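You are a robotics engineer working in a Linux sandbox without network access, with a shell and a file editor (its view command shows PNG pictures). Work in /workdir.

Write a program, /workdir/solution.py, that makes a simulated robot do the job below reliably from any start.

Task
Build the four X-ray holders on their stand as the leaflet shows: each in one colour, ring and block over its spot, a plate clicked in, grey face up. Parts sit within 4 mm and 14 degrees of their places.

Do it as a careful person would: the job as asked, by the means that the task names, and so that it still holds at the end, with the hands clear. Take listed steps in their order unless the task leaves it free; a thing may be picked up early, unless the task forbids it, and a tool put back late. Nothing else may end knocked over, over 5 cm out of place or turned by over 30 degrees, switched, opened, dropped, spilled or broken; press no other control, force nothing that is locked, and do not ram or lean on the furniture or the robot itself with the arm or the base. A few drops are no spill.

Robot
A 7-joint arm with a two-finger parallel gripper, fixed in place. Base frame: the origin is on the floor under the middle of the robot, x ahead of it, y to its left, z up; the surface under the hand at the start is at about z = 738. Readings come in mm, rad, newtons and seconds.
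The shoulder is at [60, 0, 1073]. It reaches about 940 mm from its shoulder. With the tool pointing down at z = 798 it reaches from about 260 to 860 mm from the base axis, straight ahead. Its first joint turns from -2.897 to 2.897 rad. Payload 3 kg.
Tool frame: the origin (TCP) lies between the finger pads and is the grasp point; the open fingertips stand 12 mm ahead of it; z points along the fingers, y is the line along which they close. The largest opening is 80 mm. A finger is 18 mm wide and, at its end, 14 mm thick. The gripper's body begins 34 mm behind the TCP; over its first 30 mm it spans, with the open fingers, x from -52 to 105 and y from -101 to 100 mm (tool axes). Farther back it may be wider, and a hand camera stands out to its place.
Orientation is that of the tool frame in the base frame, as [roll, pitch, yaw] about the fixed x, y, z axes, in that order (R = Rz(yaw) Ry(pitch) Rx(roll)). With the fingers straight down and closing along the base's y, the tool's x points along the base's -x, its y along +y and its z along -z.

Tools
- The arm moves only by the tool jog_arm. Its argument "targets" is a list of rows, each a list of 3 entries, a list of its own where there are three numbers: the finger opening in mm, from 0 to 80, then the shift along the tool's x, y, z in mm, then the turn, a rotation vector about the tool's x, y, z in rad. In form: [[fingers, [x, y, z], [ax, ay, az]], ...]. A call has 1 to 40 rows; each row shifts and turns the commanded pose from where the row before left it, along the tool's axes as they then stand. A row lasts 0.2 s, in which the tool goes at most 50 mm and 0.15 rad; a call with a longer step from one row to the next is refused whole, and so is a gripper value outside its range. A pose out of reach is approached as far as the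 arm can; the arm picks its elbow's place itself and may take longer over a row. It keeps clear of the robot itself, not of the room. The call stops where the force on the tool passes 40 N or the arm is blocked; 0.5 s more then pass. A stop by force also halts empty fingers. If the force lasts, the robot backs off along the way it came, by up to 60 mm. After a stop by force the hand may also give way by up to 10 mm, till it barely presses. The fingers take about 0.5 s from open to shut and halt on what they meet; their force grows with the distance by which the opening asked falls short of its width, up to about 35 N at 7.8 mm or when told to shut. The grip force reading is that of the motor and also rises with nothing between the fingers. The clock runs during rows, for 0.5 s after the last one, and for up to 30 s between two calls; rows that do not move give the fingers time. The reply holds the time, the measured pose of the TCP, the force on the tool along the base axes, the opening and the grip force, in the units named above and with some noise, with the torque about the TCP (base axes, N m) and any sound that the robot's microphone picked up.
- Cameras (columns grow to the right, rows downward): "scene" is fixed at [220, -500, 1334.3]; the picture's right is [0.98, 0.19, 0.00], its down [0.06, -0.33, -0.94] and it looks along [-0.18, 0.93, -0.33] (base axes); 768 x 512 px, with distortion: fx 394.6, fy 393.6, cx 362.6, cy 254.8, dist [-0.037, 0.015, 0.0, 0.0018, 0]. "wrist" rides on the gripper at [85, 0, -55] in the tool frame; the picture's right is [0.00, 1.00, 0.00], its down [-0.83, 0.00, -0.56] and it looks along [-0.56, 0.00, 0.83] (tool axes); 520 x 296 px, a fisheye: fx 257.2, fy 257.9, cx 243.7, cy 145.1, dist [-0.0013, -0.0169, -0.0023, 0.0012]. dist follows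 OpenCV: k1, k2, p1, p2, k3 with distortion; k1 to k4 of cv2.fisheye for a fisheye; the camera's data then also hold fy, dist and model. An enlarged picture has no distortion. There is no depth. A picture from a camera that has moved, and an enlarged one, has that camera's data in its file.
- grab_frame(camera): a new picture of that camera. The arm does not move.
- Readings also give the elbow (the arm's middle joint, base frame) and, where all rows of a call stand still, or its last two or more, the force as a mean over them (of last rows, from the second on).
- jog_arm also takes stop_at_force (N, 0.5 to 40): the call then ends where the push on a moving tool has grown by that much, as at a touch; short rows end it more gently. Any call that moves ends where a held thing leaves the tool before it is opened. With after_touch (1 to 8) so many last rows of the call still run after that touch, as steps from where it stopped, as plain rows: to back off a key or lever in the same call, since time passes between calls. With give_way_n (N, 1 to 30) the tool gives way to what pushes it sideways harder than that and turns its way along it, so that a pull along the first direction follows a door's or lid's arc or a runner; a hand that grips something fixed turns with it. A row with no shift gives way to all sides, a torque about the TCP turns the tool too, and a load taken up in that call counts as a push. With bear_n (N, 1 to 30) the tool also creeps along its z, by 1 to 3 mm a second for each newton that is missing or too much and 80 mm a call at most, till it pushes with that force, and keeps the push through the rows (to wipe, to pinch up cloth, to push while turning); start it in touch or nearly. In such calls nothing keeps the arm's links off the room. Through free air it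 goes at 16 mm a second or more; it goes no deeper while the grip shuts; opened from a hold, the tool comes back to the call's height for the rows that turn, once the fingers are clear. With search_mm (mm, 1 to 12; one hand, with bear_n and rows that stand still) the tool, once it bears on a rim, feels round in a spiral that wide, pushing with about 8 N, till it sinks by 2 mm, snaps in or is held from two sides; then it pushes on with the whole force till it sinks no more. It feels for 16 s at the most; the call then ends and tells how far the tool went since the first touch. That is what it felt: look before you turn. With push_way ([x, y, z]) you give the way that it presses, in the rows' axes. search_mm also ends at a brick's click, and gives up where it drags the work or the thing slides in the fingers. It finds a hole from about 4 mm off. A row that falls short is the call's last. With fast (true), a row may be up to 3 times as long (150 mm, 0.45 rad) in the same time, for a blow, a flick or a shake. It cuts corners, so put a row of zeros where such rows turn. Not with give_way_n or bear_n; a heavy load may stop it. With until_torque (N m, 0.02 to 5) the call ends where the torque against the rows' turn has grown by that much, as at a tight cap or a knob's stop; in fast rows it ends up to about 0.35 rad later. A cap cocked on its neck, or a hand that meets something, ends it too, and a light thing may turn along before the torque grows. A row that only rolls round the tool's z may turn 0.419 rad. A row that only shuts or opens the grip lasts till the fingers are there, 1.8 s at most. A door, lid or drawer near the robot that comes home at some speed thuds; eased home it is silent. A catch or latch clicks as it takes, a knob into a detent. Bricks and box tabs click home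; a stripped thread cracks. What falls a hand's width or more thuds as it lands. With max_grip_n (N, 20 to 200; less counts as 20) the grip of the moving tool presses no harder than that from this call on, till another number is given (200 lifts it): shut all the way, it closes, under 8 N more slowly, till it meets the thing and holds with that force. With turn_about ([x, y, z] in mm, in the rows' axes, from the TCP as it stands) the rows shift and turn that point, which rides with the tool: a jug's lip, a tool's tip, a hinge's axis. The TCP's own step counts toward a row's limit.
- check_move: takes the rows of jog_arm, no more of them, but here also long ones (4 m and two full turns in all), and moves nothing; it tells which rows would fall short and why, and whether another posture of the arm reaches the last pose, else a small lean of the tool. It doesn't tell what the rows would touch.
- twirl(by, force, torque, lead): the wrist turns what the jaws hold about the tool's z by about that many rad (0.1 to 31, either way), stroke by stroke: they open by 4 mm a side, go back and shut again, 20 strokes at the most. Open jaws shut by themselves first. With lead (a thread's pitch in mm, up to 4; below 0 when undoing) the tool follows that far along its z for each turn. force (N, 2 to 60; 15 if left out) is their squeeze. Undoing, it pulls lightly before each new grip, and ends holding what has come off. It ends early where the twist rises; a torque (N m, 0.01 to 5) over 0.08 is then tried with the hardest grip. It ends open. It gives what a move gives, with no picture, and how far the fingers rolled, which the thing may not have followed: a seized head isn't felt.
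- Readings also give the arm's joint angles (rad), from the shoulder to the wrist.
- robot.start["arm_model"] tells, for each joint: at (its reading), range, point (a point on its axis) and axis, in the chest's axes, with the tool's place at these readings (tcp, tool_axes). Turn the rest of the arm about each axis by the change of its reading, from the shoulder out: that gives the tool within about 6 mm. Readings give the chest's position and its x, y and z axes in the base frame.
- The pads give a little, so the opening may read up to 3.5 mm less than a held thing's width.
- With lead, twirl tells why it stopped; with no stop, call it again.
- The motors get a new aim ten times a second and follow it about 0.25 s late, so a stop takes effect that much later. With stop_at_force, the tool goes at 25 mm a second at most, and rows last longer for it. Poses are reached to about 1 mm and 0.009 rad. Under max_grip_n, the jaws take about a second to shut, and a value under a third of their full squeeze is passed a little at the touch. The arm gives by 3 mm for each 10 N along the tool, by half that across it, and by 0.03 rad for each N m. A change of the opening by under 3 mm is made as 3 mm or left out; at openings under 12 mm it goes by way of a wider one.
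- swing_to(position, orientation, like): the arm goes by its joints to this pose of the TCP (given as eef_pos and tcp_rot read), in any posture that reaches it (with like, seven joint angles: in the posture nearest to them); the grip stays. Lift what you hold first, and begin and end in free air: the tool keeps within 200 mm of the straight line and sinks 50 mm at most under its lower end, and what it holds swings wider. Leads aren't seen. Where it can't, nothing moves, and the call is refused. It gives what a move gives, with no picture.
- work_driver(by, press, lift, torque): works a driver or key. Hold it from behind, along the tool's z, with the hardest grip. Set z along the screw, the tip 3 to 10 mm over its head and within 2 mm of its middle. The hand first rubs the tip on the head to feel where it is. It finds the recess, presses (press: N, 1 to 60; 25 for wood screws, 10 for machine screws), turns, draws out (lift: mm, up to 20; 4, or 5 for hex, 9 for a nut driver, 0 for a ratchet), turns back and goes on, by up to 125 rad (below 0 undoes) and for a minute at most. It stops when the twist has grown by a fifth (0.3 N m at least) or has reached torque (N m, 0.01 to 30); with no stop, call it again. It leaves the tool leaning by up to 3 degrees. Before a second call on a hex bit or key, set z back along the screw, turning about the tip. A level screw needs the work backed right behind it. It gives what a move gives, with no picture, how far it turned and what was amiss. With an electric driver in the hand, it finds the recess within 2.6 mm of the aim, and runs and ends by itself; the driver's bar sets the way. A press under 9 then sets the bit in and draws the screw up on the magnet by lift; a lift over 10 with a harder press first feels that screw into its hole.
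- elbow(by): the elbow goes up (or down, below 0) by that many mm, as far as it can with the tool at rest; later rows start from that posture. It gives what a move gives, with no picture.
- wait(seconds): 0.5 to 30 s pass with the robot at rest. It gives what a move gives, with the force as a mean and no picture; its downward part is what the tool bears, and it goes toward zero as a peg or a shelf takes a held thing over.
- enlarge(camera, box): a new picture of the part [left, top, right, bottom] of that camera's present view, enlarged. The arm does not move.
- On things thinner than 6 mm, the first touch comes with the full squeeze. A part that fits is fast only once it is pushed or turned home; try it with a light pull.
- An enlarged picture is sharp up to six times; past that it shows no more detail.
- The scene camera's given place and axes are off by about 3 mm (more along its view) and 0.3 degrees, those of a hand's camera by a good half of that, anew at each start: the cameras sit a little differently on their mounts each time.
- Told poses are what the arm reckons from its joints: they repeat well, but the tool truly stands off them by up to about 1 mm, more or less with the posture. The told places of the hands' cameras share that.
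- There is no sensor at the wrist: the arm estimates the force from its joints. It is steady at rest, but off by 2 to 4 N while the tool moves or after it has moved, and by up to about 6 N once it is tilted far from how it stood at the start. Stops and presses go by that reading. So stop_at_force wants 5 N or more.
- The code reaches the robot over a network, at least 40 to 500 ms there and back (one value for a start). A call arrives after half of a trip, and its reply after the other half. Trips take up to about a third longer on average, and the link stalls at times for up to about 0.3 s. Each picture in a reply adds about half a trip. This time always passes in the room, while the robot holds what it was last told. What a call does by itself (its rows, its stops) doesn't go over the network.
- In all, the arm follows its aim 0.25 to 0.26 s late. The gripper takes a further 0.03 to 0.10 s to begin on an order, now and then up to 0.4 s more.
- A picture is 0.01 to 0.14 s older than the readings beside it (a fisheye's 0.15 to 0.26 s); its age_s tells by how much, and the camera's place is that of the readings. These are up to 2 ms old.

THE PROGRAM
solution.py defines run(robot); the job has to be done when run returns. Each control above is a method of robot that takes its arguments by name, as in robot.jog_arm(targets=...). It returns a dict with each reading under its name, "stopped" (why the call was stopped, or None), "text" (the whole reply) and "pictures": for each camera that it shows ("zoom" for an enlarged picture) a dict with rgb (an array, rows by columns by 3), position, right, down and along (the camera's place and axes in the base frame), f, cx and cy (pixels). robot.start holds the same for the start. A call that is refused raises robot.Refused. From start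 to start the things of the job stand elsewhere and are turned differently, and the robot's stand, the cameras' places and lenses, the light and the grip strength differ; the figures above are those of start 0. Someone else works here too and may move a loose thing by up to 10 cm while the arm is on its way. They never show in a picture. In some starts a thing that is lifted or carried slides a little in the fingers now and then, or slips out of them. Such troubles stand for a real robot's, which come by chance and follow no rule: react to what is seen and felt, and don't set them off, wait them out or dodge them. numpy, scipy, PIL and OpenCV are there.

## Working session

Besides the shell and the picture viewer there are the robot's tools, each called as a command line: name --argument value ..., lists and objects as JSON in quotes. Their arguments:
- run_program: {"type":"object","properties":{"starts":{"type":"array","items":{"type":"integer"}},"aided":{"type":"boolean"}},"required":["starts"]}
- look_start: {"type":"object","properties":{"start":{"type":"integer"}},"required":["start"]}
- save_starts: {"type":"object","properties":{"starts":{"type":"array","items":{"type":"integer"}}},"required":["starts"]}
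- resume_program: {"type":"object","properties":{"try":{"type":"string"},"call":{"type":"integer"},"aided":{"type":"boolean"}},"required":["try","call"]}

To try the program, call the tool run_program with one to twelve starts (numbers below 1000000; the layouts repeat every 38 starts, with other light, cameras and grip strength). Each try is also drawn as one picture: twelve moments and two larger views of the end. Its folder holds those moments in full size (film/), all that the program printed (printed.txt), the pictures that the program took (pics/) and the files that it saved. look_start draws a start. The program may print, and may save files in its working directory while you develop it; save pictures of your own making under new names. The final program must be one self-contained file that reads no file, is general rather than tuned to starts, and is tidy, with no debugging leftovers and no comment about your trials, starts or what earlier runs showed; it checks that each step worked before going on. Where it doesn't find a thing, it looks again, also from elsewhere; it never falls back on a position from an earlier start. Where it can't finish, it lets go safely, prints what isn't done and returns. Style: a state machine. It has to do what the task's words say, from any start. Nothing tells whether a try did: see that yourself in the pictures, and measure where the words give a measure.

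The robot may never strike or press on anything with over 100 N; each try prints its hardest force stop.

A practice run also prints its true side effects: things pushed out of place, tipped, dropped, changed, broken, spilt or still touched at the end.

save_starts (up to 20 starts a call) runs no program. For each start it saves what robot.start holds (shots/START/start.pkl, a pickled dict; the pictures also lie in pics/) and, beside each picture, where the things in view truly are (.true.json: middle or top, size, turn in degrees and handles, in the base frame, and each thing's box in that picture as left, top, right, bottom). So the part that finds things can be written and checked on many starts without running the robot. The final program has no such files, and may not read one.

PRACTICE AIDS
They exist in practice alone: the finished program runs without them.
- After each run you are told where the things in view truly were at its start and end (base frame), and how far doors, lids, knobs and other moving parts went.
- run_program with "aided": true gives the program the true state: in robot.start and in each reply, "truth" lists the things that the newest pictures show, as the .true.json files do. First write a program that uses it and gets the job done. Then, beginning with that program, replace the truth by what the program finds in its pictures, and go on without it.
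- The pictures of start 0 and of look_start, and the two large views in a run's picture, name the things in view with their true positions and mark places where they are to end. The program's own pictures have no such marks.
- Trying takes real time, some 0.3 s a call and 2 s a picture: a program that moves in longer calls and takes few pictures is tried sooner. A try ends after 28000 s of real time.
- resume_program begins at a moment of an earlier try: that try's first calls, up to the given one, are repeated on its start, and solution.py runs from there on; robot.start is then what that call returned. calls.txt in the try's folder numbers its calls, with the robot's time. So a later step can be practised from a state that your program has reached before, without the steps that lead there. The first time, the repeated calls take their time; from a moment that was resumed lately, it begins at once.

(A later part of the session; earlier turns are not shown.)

```bash
cd /workdir && ls && wc -l src/*.py && cat src/00_head.py src/10_geom.py src/20_model.py
```

```text
build.py
chain.py
dbgfind.py
dev.py
dev2.py
drops.py
ed.py
endcheck.py
evfind.py
evsurvey.py
mc.py
mcfar.py
mk.sh
mont.py
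pics
py
runs
seefind.py
shots
show.py
showlog.py
solution.py
src
src_v15
src_v23
src_v28
src_v32
src_v33
st.sh
start0
tmp
truth.py
    17 src/00_head.py
   178 src/10_geom.py
   238 src/20_model.py
   154 src/30_vision.py
   318 src/32_fit.py
   183 src/40_arm.py
   281 src/50_plan.py
   416 src/60_job.py
   117 src/90_dev.py
    18 src/e1.py
    40 src/e2.py
    12 src/e3.py
    36 src/e4.py
    19 src/e4h.py
     4 src/e5.py
    22 src/xkin.py
    67 src/xlib.py
  2120 total
"""Builds the four X-ray holders on their stand: arms, then rings, then blocks, then plates.

The hand camera finds each part by fitting its outline. Once the stand is found, all poses are in
the mat's frame: origin on the mat under the middle of the socket row, x along that row to the
right, y away from the robot, z up. Lengths are in mm.
"""

import enum
import functools
import itertools
from collections import namedtuple

import cv2
import numpy as np
from scipy.spatial import ConvexHull, cKDTree
from scipy.spatial.transform import Rotation

# ---------------------------------------------------------------- geometry

X, Y, Z = np.eye(3)
rad = np.radians
norm = np.linalg.norm


def unit(v):
    return v / (norm(v, axis=-1, keepdims=True) + 1e-12)


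def shift(x=0.0, y=0.0, z=0.0):
    """Poses are 4 x 4 matrices, in mm."""
    T = np.eye(4)
    T[:3, 3] = x, y, z
    return T


def turn(vector):
    T = np.eye(4)
    T[:3, :3] = cv2.Rodrigues(np.array(vector, float))[0]
    return T


def inv(T):
    return np.linalg.inv(T)


def place(T, points):
    return np.asarray(points, float) @ T[:3, :3].T + T[:3, 3]


def rotvec(T):
    return Rotation.from_matrix(T[:3, :3]).as_rotvec()


def nudge(step):
    """The pose of a shift (first three numbers) and a turn (last three)."""
    return shift(*step[:3]) @ turn(step[3:6])


def twist(T):
    return np.r_[T[:3, 3], rotvec(T)]


def about(point, T):
    """The motion T, taken about a point."""
    return shift(*point) @ T @ shift(*-np.asarray(point, float))


def apart(A, B, point=(0, 0, 0)):
    """How far two poses differ: mm at a point of the body, and degrees."""
    return norm(place(A, point) - place(B, point)), np.degrees(norm(rotvec(inv(A) @ B)))


def angle(a, b):
    """Degrees between unit vectors."""
    return np.degrees(np.arccos(np.clip(np.sum(a * b, -1), -1, 1)))


def between(A, B, s):
    return A @ nudge(twist(inv(A) @ B) * s)


def tip_onto(a, b):
    """The shortest turn that takes direction a to direction b."""
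    axis = np.cross(a, b)
    if norm(axis) < 1e-9:
        axis = np.cross(a, X if abs(a[0]) < 0.9 else Y) * 1e-10
    return turn(axis / norm(axis) * np.arctan2(norm(axis), np.dot(a, b)))


def box(x0, x1, y0, y1, z0, z1):
    return np.array([(x, y, z) for x in (x0, x1) for y in (y0, y1) for z in (z0, z1)], float)


def lathe(profile, sides=24, at=(0, 0)):
    """The corners of a body turned about z; the profile lists (radius, z)."""
    a = (np.arange(sides) + 0.5) * 2 * np.pi / sides
    return np.vstack([np.c_[at[0] + r * np.cos(a), at[1] + r * np.sin(a), z + 0 * a] for r, z in profile])


def slab(half_x, half_y, corner, z0, z1):
    """The corners of a flat box with rounded corners."""
    points = lathe([(corner, z0), (corner, z1)], 20)
    return points + np.sign(points) * [half_x - corner, half_y - corner, 0]


def hoop(inner, outer, height, centre_y, sides=36):
    points = lathe([(inner, 0), (outer, 0), (inner, height), (outer, height)], sides, (0, centre_y))
    points = points.reshape(4, sides, 3)
    return [np.vstack([points[:, k - 1], points[:, k]]) for k in range(sides)]


def skin(pieces, step):
    """Points on the faces of convex pieces, about a step apart."""
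    points = list(pieces)
    for piece in pieces:
        for a, b, c in piece[ConvexHull(piece).simplices]:
            s, t = np.meshgrid(*(np.linspace(0, 1, int(1.5 * norm(e - a) / step) + 2) for e in (b, c)))
            inside = s + t <= 1
            points.append(a + np.outer(s[inside], b - a) + np.outer(t[inside], c - a))
    points = np.vstack(points)
    return points[np.unique((points / step).round(), axis=0, return_index=True)[1]]


def sphere(count):
    """Directions spread evenly all round."""
    z = (np.arange(count) + 0.5) / count * 2 - 1
    a = np.arange(count) * np.pi * (3 - 5 ** 0.5)
    return np.c_[np.sqrt(1 - z * z) * np.cos(a), np.sqrt(1 - z * z) * np.sin(a), z]


class Shape:
    """A rigid body made of convex pieces, with points sampled along its edges."""

    def __init__(self, pieces, step=1.5, per_edge=1):
        self.pieces = pieces
        self.corners = np.vstack(pieces)
        self.middle = (self.corners.min(0) + self.corners.max(0)) / 2
        self.radius = norm(self.corners - self.middle, axis=1).max()
        planes, ends, shares, faces, first = [], [], [], [], 0
        for piece in pieces:
            hull = ConvexHull(piece)
            planes.append(np.unique(hull.equations.round(5), axis=0))
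            for i, neighbours in enumerate(hull.neighbors):
                for k, j in enumerate(neighbours):
                    normals = hull.equations[[i, j], :3]
                    if j < i or normals[0] @ normals[1] > 0.9999:
                        continue
                    a, b = np.delete(hull.simplices[i], k)
                    count = max(per_edge, round(norm(piece[a] - piece[b]) / step))
                    ends += [(first + a, first + b)] * count
                    shares += list((np.arange(count) + 0.5) / count)
                    faces += [normals] * count
            first += len(piece)
        self.planes = np.vstack(planes)
        self.starts = np.cumsum([0] + [len(p) for p in planes[:-1]])
        self.ends, self.shares, self.faces = np.array(ends), np.array(shares)[:, None], np.array(faces)
        a, b = self.corners[self.ends.T]
        self.points, self.tangents = a + (b - a) * self.shares, unit(b - a)

    def hit(self, eye, points):
        """Where the rays from the eye first meet the body: 1 is at the points, inf is nowhere."""
        slope = (points - eye) @ self.planes[:, :3].T + 1e-12
        at = -(self.planes[:, :3] @ eye + self.planes[:, 3]) / slope
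        enter = np.maximum.reduceat(np.where(slope < 0, at, 0), self.starts, axis=1)
        leave = np.minimum.reduceat(np.where(slope > 0, at, np.inf), self.starts, axis=1)
        return np.where(enter < leave, enter, np.inf).min(1)

    def distance(self, points):
        """A lower bound of the points' distances from the body; below 0 inside it."""
        over = points @ self.planes[:, :3].T + self.planes[:, 3]
        return np.maximum.reduceat(over, self.starts, axis=1).min(1)

    def outline(self, eye, margin=0.6):
        """The points of the outline as seen from the eye, and their outward directions."""
        sight = unit(self.points - eye)
        facing = np.einsum("nkj,nj->nk", self.faces, sight)
        on = facing[:, 0] * facing[:, 1] < 0
        points, out = self.points[on], unit(np.cross(self.tangents[on], sight[on]))
        out *= np.sign(np.einsum("nkj,nj->n", self.faces[on], out))[:, None]
        free = np.isinf(self.hit(eye, points + 0.03 * out))
        points, out = points[free], out[free]
        free = np.isinf(self.hit(eye, points + margin * out))
        return points[free], out[free]


def hidden(bodies, eye, points):
    """Which points the bodies, each a shape and its pose, hide from the eye."""
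    behind, sight = np.zeros(len(points), bool), unit(points - eye)
    for shape, pose in bodies:
        near = norm(np.cross(sight, place(pose, shape.middle) - eye), axis=1) < shape.radius
        if near.any():
            behind[near] |= shape.hit(place(inv(pose), eye), place(inv(pose), points[near])) < 1
    return behind


# ---------------------------------------------------------------- the hand, the mat and the parts

def prism(profile, half_width):
    """The corners of a body drawn along y; the profile lists (x, z)."""
    return np.array([(x, y, z) for x, z in profile for y in (-half_width, half_width)], float)


PAD_MIDDLE = 5.0
PAD_SPOTS = [(0, 6.5, 0), (0, 3, 2), (0, 9, 6), (0, 10.5, 14), (-7, 10, 18), (7, 10, 18), (-8, 11, 24), (8, 11, 24)]
FINGER = Shape([box(-9, 9, 0, 14.5, -6, 12),
                np.vstack([box(-9.5, 9.5, 8, 15, -7, -6), box(-11, 11, 12, 26, -34, -22)])], step=5)
PALM = Shape([prism([(-19, -34), (19, -34), (-22, -42), (22, -42), (-32, -115), (32, -115)], 103),
              box(-52, -28, -17, 17, -82, -46),
              prism([(78, -65), (97, -51), (111, -72), (92, -85)], 14),
              prism([(28, -90), (32, -101), (83, -66), (88, -77)], 6),
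              box(-45, 45, -90, 45, -165, -108),
              lathe([(55, -270), (55, -160)], 8)], step=20)

BENCH_Z, STAND_Z, SOCKET_Z, ARM_TOP_Z = -10.0, 14.0, 49.7, 139.0
COLLAR = 47.4 * Z
SOCKETS_X = (-117.0, -39.0, 39.0, 117.0)
SPOT_Y, SPOT_RADIUS = -41.0, 25.0
SOCKET = box(-7.9, 7.9, -7.9, 7.9, STAND_Z, SOCKET_Z)
SPOT = lathe([(SPOT_RADIUS, STAND_Z - 0.05), (SPOT_RADIUS, STAND_Z)], 48, (0, SPOT_Y))
STATIONS = [Shape([SOCKET + x * X, SPOT + x * X], step=2.5) for x in SOCKETS_X]
ARM_CUPS = [np.array([x, y, 0.0]) for y in (-208, -133) for x in (-115, -50)]
PLATE_RESTS = [np.array([x, y, 0.0]) for y in (-213, -133) for x in (40, 115)]
PEGS = [np.array([x, -118, 0.0]) for x in (-285, -205, 205, 285)]
FIXTURES = Shape([box(-8, 8, -8, 8, 0, 22.5) + at for at in ARM_CUPS]
                 + [box(-10, 10, -15, 15, 0, 8.8) + at for at in PLATE_RESTS]
                 + [box(-2, 2, -2, 2, 0, 28) + at for at in PEGS], step=20)
LEAFLET_ZONE = np.vstack([box(-205, 250, 62, 64, -10, -9), box(-205, 250, 208, 240, 262, 263)])
TUB_ZONE = box(-590, -238, 56, 200, -10, 95)
FIXED_POINTS = np.vstack([skin(FIXTURES.pieces, 3), skin([LEAFLET_ZONE, TUB_ZONE], 12)])
WALL_X = 570.0


def ground(points, margin=0.0):
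    """The height of the bench, mat or stand under the points."""
    x, y = np.abs(points[..., 0]) - margin, points[..., 1]
    on_mat = (x < 337.5) & (np.abs(y + 113.5) - margin < 158.5)
    on_stand = (x < 155) & (np.abs(y + 28.5) - margin < 46)
    return np.where(on_stand, STAND_Z, np.where(on_mat, 0.0, BENCH_Z))


Grip = namedtuple("Grip", "point closing width cost leans", defaults=[None])
Grasp = namedtuple("Grasp", "tool width cost final")
Fallen = namedtuple("Fallen", "tilt looks twins")


class Kind:
    """One kind of part.

    pieces, weight_at, folds: its convex pieces, its centre of gravity and its symmetry about z.
    looks: the shapes seen in pictures, each with its colour (None for the holder's own).
    fallen: beyond how many degrees of tilt it has other looks, those looks, and the poses that then look alike.
    stores: the fixed places that are made to hold it.
    seat, play: its place over the socket's foot, and how loosely it sits there.
    slack: how far a guess of its pose may be off, along and about its axes.
    lead, release, funnel: how high over the seat it enters and is let go, and how far off it may enter.
    grips: where the pads can hold it. Those to mount it by list the least, best and most degrees
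        by which the hand may lean toward the robot.
    push: the tool's pose and opening for pressing it home with the fingertips.
    bottoms, back: it is easiest to take with these directions down (the best first) and away from the robot.
    """

    def __init__(self, name, pieces, looks, seat, play, fallen=Fallen(180, [], []), stores=(),
                 slack=(6, 6, 6, 0.3, 0.3, 0.3), weight_at=(0, 0, 0), folds=1, lead=0, release=0, funnel=1.5,
                 grips=(), push=None, bottoms=(-Z,), back=Y):
        self.name, self.looks, self.fallen, self.stores = name, looks, fallen, [shift(*at) for at in stores]
        self.seat, self.play, self.slack, self.weight_at = shift(*seat), play, slack, weight_at
        self.lead, self.release, self.funnel = lead, release, funnel
        self.grips, self.push, self.bottoms, self.back = grips, push, bottoms, back
        self.solid = Shape(pieces, step=6)
        self.fine, self.coarse = skin(pieces, 1.4), skin(pieces, 3)
        self.symmetries = [turn(Z * 2 * np.pi * k / folds) for k in range(folds)]
        self.downs, self.landings, self.margins, self.rests = find_rests(self.solid.corners - weight_at)

    def has_fallen(self, pose):
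        return angle(pose[:3, 2], Z) > self.fallen.tilt

    def grasps(self):
        """The tool poses, in the part's axes, at which the pads hold it and nothing else touches it."""
        grasps = []
        for grip, side, (x, z, cost) in itertools.product(self.grips, (1, -1), PAD_SPOTS):
            axes, top = shift(*grip.point), Y if grip.closing[2] else Z
            axes[:3, :3] = np.c_[side * np.cross(grip.closing, top), -side * grip.closing, -top]
            for lean in range(-180, 180, 6 if grip.leans else 12):
                tool = axes @ turn(-Y * rad(lean)) @ shift(-x, 0, -z)
                points = place(inv(tool), self.coarse)
                room = min(finger_room(points, grip.width + gap) for gap in (2, 14))
                if room > 0.7 and PALM.distance(points).min() > 4:
                    final = bool(grip.leans) and side == 1 and grip.leans[0] <= lean <= grip.leans[2]
                    off = 0.3 * abs(lean - grip.leans[1]) if final else 0
                    grasps.append(Grasp(tool, grip.width, grip.cost + cost + off, final))
        return grasps


def find_rests(corners):
    """How a body settles: directions that may point down, where each ends, by how many degrees, and the usual ends."""
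    hull = ConvexHull(corners)
    corners, planes = corners[hull.vertices], np.unique(hull.equations.round(5), axis=0)
    feet = -planes[:, :3] * planes[:, 3:]
    faces = unit(feet[(feet @ planes[:, :3].T + planes[:, 3]).max(1) < 1e-3])
    rolled = downs = np.vstack([sphere(1500), faces])
    for _ in range(500):
        foot = corners[(rolled @ corners.T).argmax(1)]
        rolled = unit(rolled - 0.001 * foot)
    ends = (rolled @ faces.T).argmax(1)
    margins = np.degrees(np.arccos(np.where(faces[ends] @ faces[ends].T < 0.7, downs @ downs.T, -1).max(1)))
    usual, counts = np.unique(ends[:1500], return_counts=True)
    return downs, faces[ends], margins, list(faces[usual[counts > 50]])


def finger_room(points, opening):
    """The distance of points (in tool axes) from the fingers."""
    return FINGER.distance(np.c_[points[:, 0], np.abs(points[:, 1]) - opening / 2, points[:, 2]]).min(initial=99)


def socket_kind():
    return Kind("socket", [SOCKET, SPOT], [(Shape([SOCKET, SPOT]), None)], seat=(0, 0, 0),
                play=(1.5, 1.5, 0.2, 0.001, 0.001, 0.005), weight_at=(0, 0, 20))


def fingertips_at(point, lean=0):
    """The tool's pose with its fingertips on a point, or their near edge if it leans toward the robot."""
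    return shift(*point) @ turn(Z * np.pi / 2) @ turn(Y * rad(180 - lean)) @ shift(-9 if lean else 0, 0, -12)


def arm_kind():
    collar = lathe([(4.3, 40.9), (5.7, 41.5), (6.35, 43), (6.35, 51.8), (5.7, 53.3), (4.3, 53.9)])
    shaft = np.vstack([box(-1.9, 1.9, -1.9, 1.9, 0, 123), box(-1, 1, -1, 1, 124, 125)])
    looks = [(Shape([collar], step=0.7, per_edge=2), None), (Shape([shaft], step=2.5, per_edge=6), "metal")]
    grips = [Grip((0, 0, z), X, 4, (109 - z) / 4, (-20, 18, 96)) for z in (109, 94, 80, 68)]
    grips.append(Grip((0, 0, 47.5), X, 13, 5))
    return Kind("arm", [collar, shaft], looks, seat=(0, 0, STAND_Z), play=(0.5, 0.5, 0.3, 0.012, 0.012, 0.002),
                fallen=Fallen(20, [looks[0], (looks[1][0], "lit metal")], [about(COLLAR, turn(Y * np.pi))]),
                stores=ARM_CUPS + [(x, 0, STAND_Z) for x in SOCKETS_X],
                slack=(3, 3, 3, 0.12, 0.12, 0.002), weight_at=(0, 0, 60), folds=4, lead=SOCKET_Z - STAND_Z,
                funnel=3, grips=grips, push=(fingertips_at((4, 0, 125)), 0), bottoms=[Y], back=-Z)


def ring_kind():
    pieces = hoop(26.15, 31.05, 6, -36) + [box(-5.9, 5.9, -6, 6, 0, 18)]
    grips = [Grip((0, 1.5, 13.5), X, 12, 0, (-12, 15, 36)), Grip((0, 3.5, 9), X, 12, 4), Grip((0, 0, 13.5), Y, 12, 2)]
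    for a in rad(np.arange(-240, 61, 30)):
        way = np.array([np.cos(a), np.sin(a), 0])
        grips.append(Grip(27.8 * way + [0, -36, 3], way, 6.5, 1))
    looks = [(Shape(pieces, step=2), None)]
    return Kind("ring", pieces, looks, seat=(0, 0, 67), play=(1, 1, 1, 0.05, 0.05, 0.1),
                fallen=Fallen(90, looks, [about((0, -36, 3), turn(Y * np.pi))]),
                weight_at=(0, -25, 4.7), lead=ARM_TOP_Z - 67, release=27, grips=grips,
                push=(fingertips_at((0, 1, 18), 42), 6))


def block_kind():
    low, top = 30.35, 33.0
    pieces = [box(-10.95, 10.95, -5.9, 5.9, 0, top), box(-10.95, 10.95, -12.5, -5, low, top),
              box(-15, 15, -22.9, -11.5, low, top), box(-15, 15, -60.5, -49.1, low, top)]
    for s in (-1, 1):
        pieces.append(box(10 * s, 15 * s, -50, -22, low, top))
        pieces.append(np.array([(x, -36 + s * y, top + z) for x in (-9.05, 9.05)
                                for y, z in ((24.5, 0), (24.5, 4.8), (23.2, 4.8), (21.9, 2.8), (21.9, 0))]))
        for y in (-51.5, -20.5):
            pieces.append(box(14 * s, 19.45 * s, y - 2.4, y + 2.4, low, top))
            pieces.append(box(17.1 * s, 19.45 * s, y - 2.4, y + 2.4, top, top + 3))
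    grips = [Grip((0, 1, 21), X, 22, 0, (-30, 6, 24)), Grip((0, 0, 7), X, 22, 2), Grip((0, 1, 26), X, 22, 8),
             Grip((0, -36, 31.7), X, 30, 6)]
    for s in (-1, 1):
        grips += [Grip((5 * s, 0, 7), Y, 12, 2), Grip((5 * s, 0, 16), Y, 12, 2),
                  Grip((5 * s, 0, top / 2), Z, top, 2), Grip((12.5 * s, -36, 31.7), Z, top - low, 8)]
    return Kind("block", pieces, [(Shape(pieces), None)], seat=(0, 0, 116.8), play=(1, 1, 0.3, 0.03, 0.03, 0.05),
                weight_at=(0, -10.5, 21), lead=ARM_TOP_Z - 116.8, grips=grips, push=(fingertips_at((0, 0, top)), 0),
                bottoms=[unit(np.array([0, -0.49, -0.87])), Y])


def plate_kind():
    sleeve = slab(16.5, 21.5, 5, -1.5, 1.5)
    looks = [(Shape([slab(12.1, 17.1, 3.2, 1.5, 1.55)], step=0.7), "light")]
    grips = [Grip((0, 0, 0), X, 33, 0, (-6, 0, 24)), Grip((0, -12, 0), X, 33, 2), Grip((0, 12, 0), X, 33, 2),
             Grip((0, 0, 0), Y, 43, 3)]
    return Kind("plate", [sleeve], looks, seat=(0, -36, 151.4), play=(2, 2, 2, 0.1, 0.1, 0.1),
                fallen=Fallen(90, [(Shape([sleeve], step=0.7), "dark")], []),
                stores=[rest + 10.4 * Z for rest in PLATE_RESTS], slack=(6, 6, 6, 0.1, 0.1, 0.3), folds=2, lead=5,
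                funnel=0.7, grips=grips, push=(fingertips_at((0, 0, 1.5)), 0))


STATION = socket_kind()
ARM, RING, BLOCK, PLATE = STEPS = arm_kind(), ring_kind(), block_kind(), plate_kind()


class Part:
    """A part of the set, the part that it is mounted on, and what is known of it now."""

    def __init__(self, kind, colour, base=None, pose=None):
        self.kind, self.colour, self.base, self.pose = kind, colour, base, pose
        self.done = base is None
        self.latched = kind is not PLATE
        self.tries = self.misses = self.presses = 0
        self.shoved_from = []

    def __str__(self):
        return f"the {self.colour} holder's {self.kind.name}"

    def looks(self, pose):
        looks = self.kind.fallen.looks if self.kind.has_fallen(pose) else self.kind.looks
        return [(shape, own or self.colour) for shape, own in looks]

    def seat(self):
        return self.base.pose @ inv(self.base.kind.seat) @ self.kind.seat

    def middle(self):
        return place(self.pose, self.kind.solid.middle)

    def is_stored(self, pose):
        """Whether a pose is in or just over a place that is made to hold it."""
        offsets = [(pose - store)[:3, 3] for store in self.kind.stores + ([self.seat()] if self.base.done else [])]
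        return pose[2, 2] > 0.99 and any(norm(off[:2]) < 4 and -4 < off[2] < self.kind.lead for off in offsets)

    def is_in_line(self):
        """Whether it stands in or straight over its seat, turned the right way."""
        off = inv(self.seat()) @ self.pose
        degrees = min(apart(self.seat(), self.pose @ symmetry)[1] for symmetry in self.kind.symmetries)
        return norm(off[:2, 3]) < 2.2 and off[2, 3] < self.kind.lead and degrees < 9

    def is_home(self):
        return self.is_in_line() and abs(self.pose[2, 3] - self.seat()[2, 3]) < (1.4 if self.kind is PLATE else 2.2)


def holder(colour, pose):
    """The socket at that pose and the four parts that are built up on it."""
    socket = Part(STATION, colour, pose=pose)
    arm = Part(ARM, colour, socket)
    block = Part(BLOCK, colour, arm)
    return [socket, arm, Part(RING, colour, arm), block, Part(PLATE, colour, block)]
```

```bash
cd /workdir && cat src/40_arm.py src/50_plan.py
```

```text
# ---------------------------------------------------------------- the robot

LINKS = np.array([[60, 0, 1073], [0, 0, 0], [0, 0, 316], [82.5, 0, 0], [-82.5, 0, 384], [0, 0, 0], [-88, 0, 207.0]])
JOINTS_LOW = np.array([-2.7, -1.6, -1.2, 0.72, -2.0, -0.42, -3.52])
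JOINTS_HIGH = np.array([2.7, 1.6, 1.2, 2.9, 2.0, 3.0, 1.95])
SURFACE_Z = 738.0
POINTING_DOWN = turn(Y * np.pi)


class Setback(Exception):
    """A step did not go as planned."""


def forward(joints):
    """For rows of joint angles: the tool's poses, and the joints' places and axes (base frame)."""
    count = len(joints)
    poses, places, axes = np.tile(np.eye(4), (count, 1, 1)), [], []
    for k, link in enumerate(LINKS):
        i, j, axis = (2, 0, 1) if k % 2 else (0, 1, 2)
        step = np.tile(shift(*link), (count, 1, 1))
        step[:, i, i] = step[:, j, j] = np.cos(joints[:, k])
        step[:, j, i], step[:, i, j] = np.sin(joints[:, k]), -np.sin(joints[:, k])
        poses = poses @ step
        places.append(poses[:, :3, 3])
        axes.append(poses[:, :3, axis])
    return poses, np.stack(places, 1), np.stack(axes, 1)


def postures(goals):
    """Joint angles with a raised elbow for tool poses (base frame), and which of them are in easy reach."""
    wrist = goals[:, :3, 3] - 207 * goals[:, :3, 2] - LINKS[0]
    heading = np.arctan2(wrist[:, 1], wrist[:, 0])
    yaw = np.arctan2(-goals[:, 0, 1] - goals[:, 1, 0], goals[:, 1, 1] - goals[:, 0, 0])
    joints = np.tile([0, 0.5, 0, 1.7, 0, 0.95, 0], (len(goals), 1))
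    joints[:, 0], joints[:, 6] = heading, (heading - yaw + 1.25 * np.pi) % (2 * np.pi) - 1.25 * np.pi
    for pull in [0.4] * 22 + [0] * 4:
        poses, places, axes = forward(joints)
        turns = Rotation.from_matrix(goals[:, :3, :3] @ poses[:, :3, :3].swapaxes(1, 2)).as_rotvec()
        error = np.c_[(goals - poses)[:, :3, 3] / 400, turns]
        slopes = np.concatenate([np.cross(axes, places[:, -1:] - places) / 400, axes], 2)
        beyond = joints - np.clip(joints, JOINTS_LOW + 0.15, JOINTS_HIGH - 0.15)
        wish = -pull * (joints * [0, 0, 1, 0, 0.5, 0, 0] + 3 * beyond)
        rest = error - np.einsum("nj,njk->nk", wish, slopes)
        damped = slopes.swapaxes(1, 2) @ slopes + 1e-3 * np.eye(6)
        step = wish + (slopes @ np.linalg.solve(damped, rest[..., None]))[..., 0]
        joints = joints + step * np.minimum(1, 0.4 / (np.abs(step).max(1, keepdims=True) + 1e-9))
    return joints, (np.abs(error).max(1) < 1e-3) & ((joints > JOINTS_LOW) & (joints < JOINTS_HIGH)).all(1)


class Hand:
    """The robot's hand and its camera, moved by poses in the working frame."""

    def __init__(self, robot):
        self.robot = robot
        self.frame, self.mount, self.white = np.eye(4), MOUNT, np.ones(3)
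        self.lens = None
        self.clicked = False
        self.read(robot.start)
        self.aim, self.opening, self.steady = self.pose, min(self.width, 80.0), True

    def work_in(self, frame):
        change = inv(frame) @ self.frame
        self.frame, self.pose, self.aim = frame, change @ self.pose, change @ self.aim

    def read(self, reply):
        pose = shift(*reply["eef_pos"])
        pose[:3, :3] = Rotation.from_euler("xyz", reply["tcp_rot"]).as_matrix()
        self.pose = inv(self.frame) @ pose
        self.joints = np.array(reply["joint angles"], float)
        self.width = reply["width"]
        self.push = reply.get("mean force", reply["force"])[2]
        self.clicked |= any(sound in str(reply.get("heard")) for sound in ("snap", "click"))

    def ask(self, control, **arguments):
        try:
            return getattr(self.robot, control)(**arguments)
        except self.robot.Refused as refusal:
            raise Setback(f"{control} was refused: {refusal}") from None

    def call(self, control, **arguments):
        """Runs a control that moves; tells whether it ran to its end."""
        reply = self.ask(control, **arguments)
        self.read(reply)
        return not reply["stopped"] and "out of reach" not in reply["text"]

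    def move(self, goal, speed=200, rest=0, **options):
        """Goes straight to a pose at about that speed in mm/s; tells whether it got there unstopped."""
        length, degrees = apart(self.aim, goal)
        count = int(max(1, np.ceil(length / (0.2 * speed)), np.ceil(degrees / 7)))
        way = [between(self.aim, goal, k / count) for k in range(count + 1)] + [goal] * rest
        steps = [twist(inv(a) @ b).round(6).tolist() for a, b in zip(way, way[1:])]
        rows = [[float(self.opening), step[:3], step[3:]] for step in steps]
        arrived = all(self.call("jog_arm", targets=rows[k:k + 40], **options) for k in range(0, len(rows), 40))
        self.aim, self.steady = goal if arrived else self.pose, arrived and rest >= 2
        return arrived

    def go(self, goal, speed=200, rest=0, **options):
        """A move through free air."""
        if not self.move(goal, speed, rest, **options):
            raise Setback("the arm stopped on its way")
        length, degrees = apart(self.pose, goal)
        if length > 2 or degrees > 1:
            self.aim = self.pose

    def creep(self, goal, point):
        """Sinks to a pose in steps; each takes out the sideways error that is left at a point in tool axes."""
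        for left in (4.5, 3, 1.5, 0):
            error = place(goal, point) - place(self.pose, point)
            self.go(shift(*error * [0.8, 0.8, 1] + left * Z) @ self.aim, 50, rest=1)

    def approach(self, goal):
        """Goes gently to a pose at which the fingertips may just touch the ground, and eases off if they do."""
        near = between(goal, self.aim, min(1, 5 / max(apart(goal, self.aim)[0], 1)))
        if not (self.move(near, 25, stop_at_force=8) and self.move(goal, 8, rest=1, stop_at_force=8)):
            if apart(self.pose, goal)[0] > 2.5:
                raise Setback("the fingers met something")
            self.move(shift(z=0.3) @ self.pose)

    def sink(self, depth, force, speed):
        """Goes straight down by that depth, or till the push has grown by that force."""
        return self.move(shift(z=-depth) @ self.aim, speed, rest=1, stop_at_force=force)

    def bear_down(self, force, is_home):
        """Pushes down step by step till is_home() or till the push reaches that force, then eases off."""
        for _ in range(24):
            if is_home() or self.push > force or not self.move(shift(z=-2.5) @ self.aim, rest=1):
                break
        home = is_home()
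        self.move(shift(z=self.pose[2, 3] - self.aim[2, 3]) @ self.aim, 50)
        return home

    def swing(self, goal, joints, halvings=3):
        """Goes to a pose by turning all joints evenly; a way that is refused is tried in two halves."""
        base = self.frame @ goal
        try:
            arrived = self.call("swing_to", position=base[:3, 3].tolist(), like=joints.tolist(),
                                orientation=Rotation.from_matrix(base[:3, :3]).as_euler("xyz").tolist())
        except Setback:
            if not halvings:
                raise
            halfway = (self.joints + joints) / 2
            self.swing(inv(self.frame) @ forward(halfway[None])[0][0], halfway, halvings - 1)
            return self.swing(goal, joints, halvings - 1)
        self.aim, self.steady = goal if arrived else self.pose, False
        if not arrived:
            raise Setback("the arm stopped on its way")

    def grip(self, opening, **options):
        self.opening = opening
        self.move(self.aim, rest=2, **options)

    def reaches(self, poses):
        return postures(self.frame @ np.reshape(poses, (-1, 4, 4)))

    def shoulder(self):
        return place(inv(self.frame), LINKS[0])

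    def outward(self, point):
        """The level direction from the robot's shoulder to a point."""
        return unit((point - self.shoulder()) * [1, 1, 0])

    def photo(self, points=None):
        """A picture of the whole view, or an enlarged one of the part that holds the points."""
        if not self.steady:
            self.steady = self.call("wait", seconds=0.5)
        if points is None:
            data = self.ask("grab_frame", camera="wrist")["pictures"]["wrist"]
            self.lens = Lens(data)
            rgb = data["rgb"].reshape(-1, 3).astype(float)
            rgb = rgb[(rgb.min(1) > 40) & (rgb.max(1) < 250)]
            self.white = np.median(rgb / rgb.mean(1, keepdims=True), axis=0) if len(rgb) else self.white
        else:
            uv = np.clip(self.lens.pixels(place(inv(self.pose @ self.mount), points)), 0, self.lens.size)
            half = np.minimum(max(np.ptp(uv, axis=0).max() / 2, 42), self.lens.size / 2)
            middle = np.clip((uv.min(0) + uv.max(0)) / 2, half, self.lens.size - half)
            window = np.r_[middle - half, middle + half].astype(int).tolist()
            data = self.ask("enlarge", camera="wrist", box=window)["pictures"]["zoom"]
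        picture = Picture(data, inv(self.frame), self.mount, self.white)
        finger = shift(y=self.width / 2 - 0.7)
        picture.hiders = picture.fingers = [(FINGER, picture.tool @ turn(Z * side) @ finger) for side in (0, np.pi)]
        return picture


# ---------------------------------------------------------------- planning the moves

FINGER_SKIN = np.vstack([FINGER.corners, skin(FINGER.pieces, 6)])
PALM_SKIN = np.vstack([PALM.corners, skin(PALM.pieces, 16)])
NO_LOAD = np.zeros((0, 3))
STANDOFF, TOP_HEIGHT, FAR_OUT = 45.0, 390, 875
JOINT_LEVERS = (700, 600, 600, 400, 250, 250, 120)
SQUARE = np.eye(4)
SKEWS = [about(PAD_MIDDLE * Z, turn(place(turn(Z * rad(side)), X * rad(degrees))))
         for degrees in (12, 22, 30, 38) for side in (45, 135, 225, 315, 0, 180)]
Pick = namedtuple("Pick", "cost grasp pose skew opening way_in way_out")
Tumble = namedtuple("Tumble", "cost down landing drop")


def up(pose, height):
    return shift(z=height) @ pose


def tilt(tool):
    return angle(tool[..., :3, 2], -Z)


def finger_points(opening):
    points = FINGER_SKIN + Y * opening / 2
    return np.vstack([points, points * [1, -1, 1]])


def straddle(width, points):
    """For a grip of that width taken askew: its middle and its width along the tool's y, by the part's points."""
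    x, y, z = points.T
    within = np.abs(y) < width / 2 + 14
    swept, pinched = y[within & (np.abs(x) < 11) & (z < 14)], y[within & (np.abs(x) < 8) & (np.abs(z - 2) < 8)]
    if not len(pinched) or np.ptp(pinched) < 0.8 * width:
        return None
    return (swept.min() + swept.max()) / 2, np.ptp(swept)


class Room:
    """The free space among the fixed things and the parts. A missing part may be on its seat, or still in store."""

    def __init__(self, hand, parts):
        self.hand = hand
        known = [(part.kind, part.pose) for part in parts if part.pose is not None]
        feared = [(part.kind, pose) for part in parts if part.pose is None and part.base.done
                  for pose in [part.seat(), up(part.seat(), part.kind.lead)] + part.kind.stores * (part.tries == 0)]
        points = np.vstack([FIXED_POINTS] + [place(pose, kind.coarse) for kind, pose in known + feared])
        self.points = points[points[:, 2] > ground(points) + 0.7]
        self.bodies = [(FIXTURES, np.eye(4))] + [(kind.solid, pose) for kind, pose in known]
        self.tree = cKDTree(self.points)
        self.roofs = cKDTree(np.vstack([NO_LOAD] + [place(part.pose, part.kind.coarse) for part in parts
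                                                    if part.done and part.kind in (RING, BLOCK)]))

    def around(self, points):
        """The points' distance from the nearest thing."""
        return self.tree.query(points, distance_upper_bound=90)[0].min(initial=90)

    def admits(self, kind, pose, depth):
        """Whether a part at that pose would reach no deeper than that into the ground or another thing."""
        points = place(pose, kind.coarse)
        return (points[:, 2] > ground(points, -depth) - depth).all() and all(
            shape.distance(place(inv(at), points)).min() > -depth for shape, at in self.bodies)

    def settled(self, kind, pose):
        """A measured pose kept out of the ground, and set exactly on it if the part lies free there."""
        points, down = place(pose, kind.coarse), -pose[2, :3]
        rest, floor = kind.landings[(kind.landings @ down).argmax()], ground(points)
        on_floor = np.ptp(floor) == 0 and (points[:, 2] - floor).min() < 3
        free = on_floor and self.around(points) > 3 and angle(down, rest) < 8
        if free:
            pose = pose @ about(kind.looks[0][0].middle, tip_onto(rest, down))
            points = place(pose, kind.coarse)
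        depth = (ground(points, -3) - points[:, 2]).max()
        return up(pose, depth if free else max(depth, 0))

    def for_hand(self, tool, opening, load=NO_LOAD):
        """The clearance of the hand and its load. Fingertips may brush the ground; the palm keeps off."""
        near = place(inv(tool), self.points)
        near = near[((near > [-80, -130, -300]) & (near < [140, 130, 40])).all(1)]
        fingers, palm, load = (place(tool, points) for points in (finger_points(opening), PALM_SKIN, load))
        return min(finger_room(near[np.abs(near[:, 0]) < 40], opening), PALM.distance(near).min(initial=99) - 3,
                   (fingers[:, 2] - ground(fingers, 1)).min() + 1.8, (palm[:, 2] - ground(palm, 8)).min() - 3,
                   WALL_X - np.abs(palm[:, 0]).max(), self.around(load), (load[:, 2] - ground(load)).min(initial=99))

    def open_above(self, tool, opening, margin):
        """Whether the hand can come straight down to a pose with that clearance."""
        return all(self.for_hand(up(tool, height), opening) > margin for height in range(0, 141, 20))

    def open_between(self, first, last, load):
        """Whether the hand keeps clear while the joints turn evenly from one posture to another."""
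        shares = np.linspace(0, 1, 2 + int(norm((last - first) * JOINT_LEVERS) / 12))
        way = inv(self.hand.frame) @ forward(first + np.outer(shares, last - first))[0]
        return all(self.for_hand(pose, self.hand.width, load) > 15 for pose in way)

    def travel(self, goal, opening, load=NO_LOAD):
        """Takes the hand up, across and down to a pose, by the lowest way that is clear."""
        hand = self.hand
        for height in range(0, TOP_HEIGHT + 1, 30):
            start, end = (up(pose, max(0, height - pose[2, 3])) for pose in (hand.aim, goal))
            first, last = hand.reaches([start, end])[0]
            if start[2, 3] > hand.aim[2, 3]:
                if height < TOP_HEIGHT and not self.open_between(first, last, load):
                    continue
                hand.go(start)
            if self.open_between(hand.joints, last, load):
                break
        hand.swing(end, last)
        hand.opening = opening
        hand.go(goal, rest=3)

    def viewpoint(self, point, heading, slope, distance, hiders):
        """The clear tool pose that best sees the point from about that heading and slope off the vertical (degrees)."""
        options = sorted(itertools.product(range(-120, 121, 20), (0, -12, 12, -24, 24), (0, 50, 100, 180)),
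                         key=lambda option: abs(option[0]) + abs(option[1]) + option[2] / 3)
        poses = []
        for swerve, dip, farther in options:
            pose = turn(Z * rad(heading + swerve)) @ turn(Y * rad(CAMERA_SLOPE - slope - dip)) @ POINTING_DOWN
            poses.append(shift(*(point - place(pose @ MOUNT, Z * (distance + farther)))) @ pose)
        blind = None
        for pose, easy in zip(poses, self.hand.reaches(poses)[1]):
            if easy and self.open_above(pose, 80, 20):
                if not hidden(hiders, place(pose, MOUNT[:3, 3]), point[None]).any():
                    return pose
                blind = pose if blind is None else blind
        return self.hand.aim if blind is None else blind

    def picks(self, kind, lying, grasps, margin, skew=SQUARE):
        """Yields the ways in which the hand can take a part that lies at that pose, the likeliest first."""
        options = [(grasp, lying @ symmetry) for symmetry in kind.symmetries for grasp in grasps]
        tools = np.array([pose @ grasp.tool for grasp, pose in options]).reshape(-1, 4, 4) @ skew
        upright = np.nonzero(tilt(tools) < 75)[0]
        if not len(upright):
            return
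        joints, easy = self.hand.reaches(tools[upright])
        easy &= self.hand.reaches(up(tools[upright] @ shift(z=-STANDOFF), 130))[1]
        costs = [options[k][0].cost + 0.1 * tilt(tools[k]) + abs(q[6] + 0.8) + 30 * max(0, 0.35 - q[5])
                 + 4 * (k >= len(grasps)) for k, q in zip(upright, joints)]
        for cost, k in sorted(zip(np.array(costs)[easy], upright[easy])):
            (grasp, pose), tool = options[k], tools[k]
            span = (0, grasp.width) if skew is SQUARE else straddle(grasp.width, place(inv(tool) @ pose, kind.fine))
            if span is None:
                continue
            tool, width = tool @ shift(y=span[0]), span[1]
            openings, shut = [], self.for_hand(tool, grasp.width + 2)
            for gap in (14, 9, 5):
                opening, room = min(width + gap, 80), shut
                for back in (0, 6, 14, 24, 35):
                    room = min(room, self.for_hand(tool @ shift(z=-back), opening)) if room > margin else room
                if room > margin:
                    openings.append((cost + 2 * max(0, 4 - room) + 0.6 * (14 - gap), opening))
            if openings:
                cost, opening = min(openings)
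                ways = self.ways(tool, opening, place(pose, kind.coarse))
                if ways:
                    yield Pick(cost, grasp, pose, skew @ shift(y=span[0]), opening, *ways)

    def ways(self, tool, opening, load):
        """The shifts from a pose to where the hand comes from, and to where it can rise with its load; or None."""
        def is_free(way):
            shifts = np.vstack([np.linspace(0.1 * way, way, 15), np.linspace(way, way + 150 * Z, 40)])
            return self.open_above(shift(*way) @ tool, opening, 4) and all(
                self.for_hand(shift(*s) @ tool, opening) > 0 for s in shifts[4:15:3]) and np.isinf(
                self.roofs.query(load + shifts[:, None], distance_upper_bound=1.2)[0]).all()

        for back in np.outer((-STANDOFF, -2 * STANDOFF), tool[:3, 2]):
            if is_free(back):
                return back, 35 * Z if is_free(35 * Z) else back
        return None

    def mounting(self, part, grasps):
        """Those of the grasps by which the hand can bring the part into its seat."""
        tools = part.seat() @ np.array([grasp.tool for grasp in grasps])
        low, high = up(tools, part.kind.release), up(tools, part.kind.lead + 22)
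        easy = self.hand.reaches(low)[1] & self.hand.reaches(high)[1]
        return [grasp for grasp, tool, ok in zip(grasps, low, easy)
                if ok and self.open_above(tool, grasp.width + 10, 1)]

    def lay_down_pose(self, kind, grasp, finals):
        """A pose for the held part over a clear place of the mat, from which it can be taken better."""
        tool, tumble = grasp.tool, best_tumble(kind, grasp)
        held = tip_onto(tumble.down, -Z) @ shift(*-kind.solid.middle)
        landed = tip_onto(held[:3, :3] @ tumble.landing, -Z) @ held
        held, landed = (up(pose, drop - place(pose, kind.solid.corners)[:, 2].min())
                        for pose, drop in ((held, tumble.drop), (landed, 0)))
        better = finals if is_easy(kind, tumble) else [other for other, after in tumbles(kind) if is_easy(kind, after)]
        spots = [np.array([x, y, 0.0]) for x in range(-290, 291, 20) for y in range(-230, 0, 20)]
        spots = sorted((spot for spot in spots if ground(spot, 45) == 0), key=lambda spot: (
            0.03 * norm(spot - self.hand.pose[:3, 3]) + 0.08 * norm(spot - self.hand.shoulder())
            - min(self.around([spot + 10 * Z]), kind.solid.radius + 20)))
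        for spot in spots[:12] + spots[12:60:6]:
            places = [shift(*spot) @ turn(Z * yaw) for yaw in rad(np.arange(0, 360, 20))]
            places.sort(key=lambda at: angle((at @ landed)[:3, :3] @ kind.back, self.hand.outward(spot)))
            for at, easy in zip(places, self.hand.reaches(np.array(places) @ held @ tool)[1]):
                points = place(at @ held, kind.coarse)
                if not easy or ground(points, -3).any() or ground(points, 10).any() or self.around(points) < 10:
                    continue
                if all(self.open_above(at @ held @ tool @ shift(z=-back), grasp.width + 10, 1.2)
                       for back in (0, 20, STANDOFF)) and any(self.picks(kind, at @ landed, better, 1.5)):
                    return at @ held
        return None

    def shove(self, kind, pose, shunned):
        """A level stroke of the shut fingers that pushes a part into the open and to none of the shunned places."""
        points, middle = place(pose, kind.coarse), place(pose, kind.weight_at)
        wishes = []
        for heading, length in itertools.product(rad(np.arange(0, 360, 15)), (12, 25, 45, 70)):
            way = turn(Z * heading)[:3, 0]
            passed = [points + way * s for s in np.linspace(5, length, length // 4)]
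            end = middle + way * length
            if end[1] > min(-280, middle[1]) and all(norm((end - other)[:2]) > 8 for other in shunned) and all(
                    self.admits(kind, shift(*way * s) @ pose, 2) for s in range(5, length + 1, 4)):
                astray = norm(end[:2] - np.clip(end[:2], (-280, -230), (280, -180)))
                wishes.append((0.5 * astray + 0.1 * length - min(self.around(passed[-1]), 22), heading, length))
        axes = [(lean / 5 + abs(np.sin(yaw)), turn(Z * yaw) @ turn(-Y * rad(lean)) @ POINTING_DOWN)
                for yaw in rad(np.arange(0, 360, 15)) for lean in (0, 25, 45, 60, 70)]
        wishes.sort()
        pairs = sorted(itertools.product(wishes[:30], axes), key=lambda pair: pair[0][0] + pair[1][0])
        tools = [shift(*middle) @ turn(Z * heading) @ tool @ shift(z=-8) for (_, heading, _), (_, tool) in pairs]
        for k in np.nonzero(self.hand.reaches(tools)[1])[0]:
            _, heading, length = pairs[k][0]
            way, tool = turn(Z * heading)[:3, 0], up(tools[k], -place(tools[k], finger_points(0))[:, 2].min())
            for height in np.arange(max(points[:, 2].min(), ground(middle)) + 0.8, points[:, 2].max() - 1.5, 3)[:6]:
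                stroke = self.stroke(up(tool, height), way, length, points)
                if stroke:
                    return stroke
        ways = [place(turn(Z * heading), X * length) for _, heading, length in wishes[:8]]
        return next(filter(None, (self.drag(place(pose, kind.fine), way) for way in ways)), None)

    def stroke(self, tool, way, length, points):
        """A clear stroke through a pose that moves the points by that length: where it comes from, begins and ends."""
        def at(distance):
            return shift(*way * distance) @ tool

        if self.for_hand(at(length - 40), 0) < -10:
            return None
        touch = next((s for s in range(-80, 10, 2) if finger_room(place(inv(at(s)), points), 0) < 1), None)
        if touch is None or not all(self.for_hand(at(s), 0) > 1.5 for s in np.linspace(touch + length, touch - 5, 12)):
            return None
        first, last = at(touch - 5), at(touch + length)
        ways = [self.ways(end, 0, NO_LOAD) for end in (first, last)]
        if all(ways) and self.hand.reaches([first, last])[1].all() and all(
                finger_room(place(inv(first), points - s), 0) > 1 for s in np.linspace(0, 2 * ways[0][1], 12)):
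            return ways[0][1], first, last, ways[1][1]
        return None

    def drag(self, points, way):
        """A stroke of the shut fingertips that bear lightly on a part, low and far out so that it doesn't tip."""
        outward = self.hand.outward(points.mean(0))
        tips = tip_onto(X, outward) @ turn(-Y * rad(40)) @ POINTING_DOWN @ shift(-9, 0, -12)
        tools = np.array([shift(*point) @ tips for point in points[np.argsort(points @ (Z - 0.5 * outward))]])
        for tool in tools[self.hand.reaches(tools)[1] & self.hand.reaches(shift(*way) @ tools)[1]]:
            passed = [shift(*way * s - 2.5 * Z) @ tool for s in np.linspace(0, 1, 10)]
            if finger_room(place(inv(tool), points), 0) > -0.3 and all(self.open_above(at, 0, 1.5) for at in passed):
                return 25 * Z, passed[0], passed[-1], 35 * Z
        return None


def best_tumble(kind, grasp):
    """How to let go of a part that is held like that, so that it settles as near to upright as it can."""
    level = np.nonzero(kind.downs @ grasp.tool[:3, 2] > 0.3)[0]
    downs, landings, finger = kind.downs[level], kind.landings[level], FINGER.corners + Y * (grasp.width / 2 + 5)
    hand = [place(grasp.tool, points) for points in (np.vstack([finger, finger * [1, -1, 1]]), PALM.corners)]
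    body, fingers, palm = ((downs @ points.T).max(1) for points in [kind.solid.corners] + hand)
    drops = np.maximum(0, np.maximum(fingers, palm + 6) - body)
    left = np.min([3 * angle(landings, bottom) + 110 * k for k, bottom in enumerate(kind.bottoms)], 0)
    doubts = np.exp(-kind.margins[level] / (10 + np.minimum(drops, 10)))
    costs = (left + 0.7 * angle(downs, landings) + 400 * doubts + drops * (1.5 + drops / 20)
             + 100 * np.abs((downs - landings) @ grasp.tool[:3, 1]) + 0.3 * angle(downs, grasp.tool[:3, 2]))
    k = costs.argmin()
    return Tumble(costs[k], downs[k], landings[k], drops[k])


@functools.cache
def tumbles(kind):
    """All grasps of a kind as ways to lay it down, each with its best tumble."""
    pairs = [(grasp, best_tumble(kind, grasp)) for grasp in kind.grasps]
    return [(grasp._replace(cost=2 * grasp.cost + tumble.cost, final=False), tumble) for grasp, tumble in pairs]


def is_easy(kind, tumble):
    """Whether the part will then lie so that it can be taken and mounted."""
    return angle(tumble.landing, kind.bottoms[0]) < 25
```

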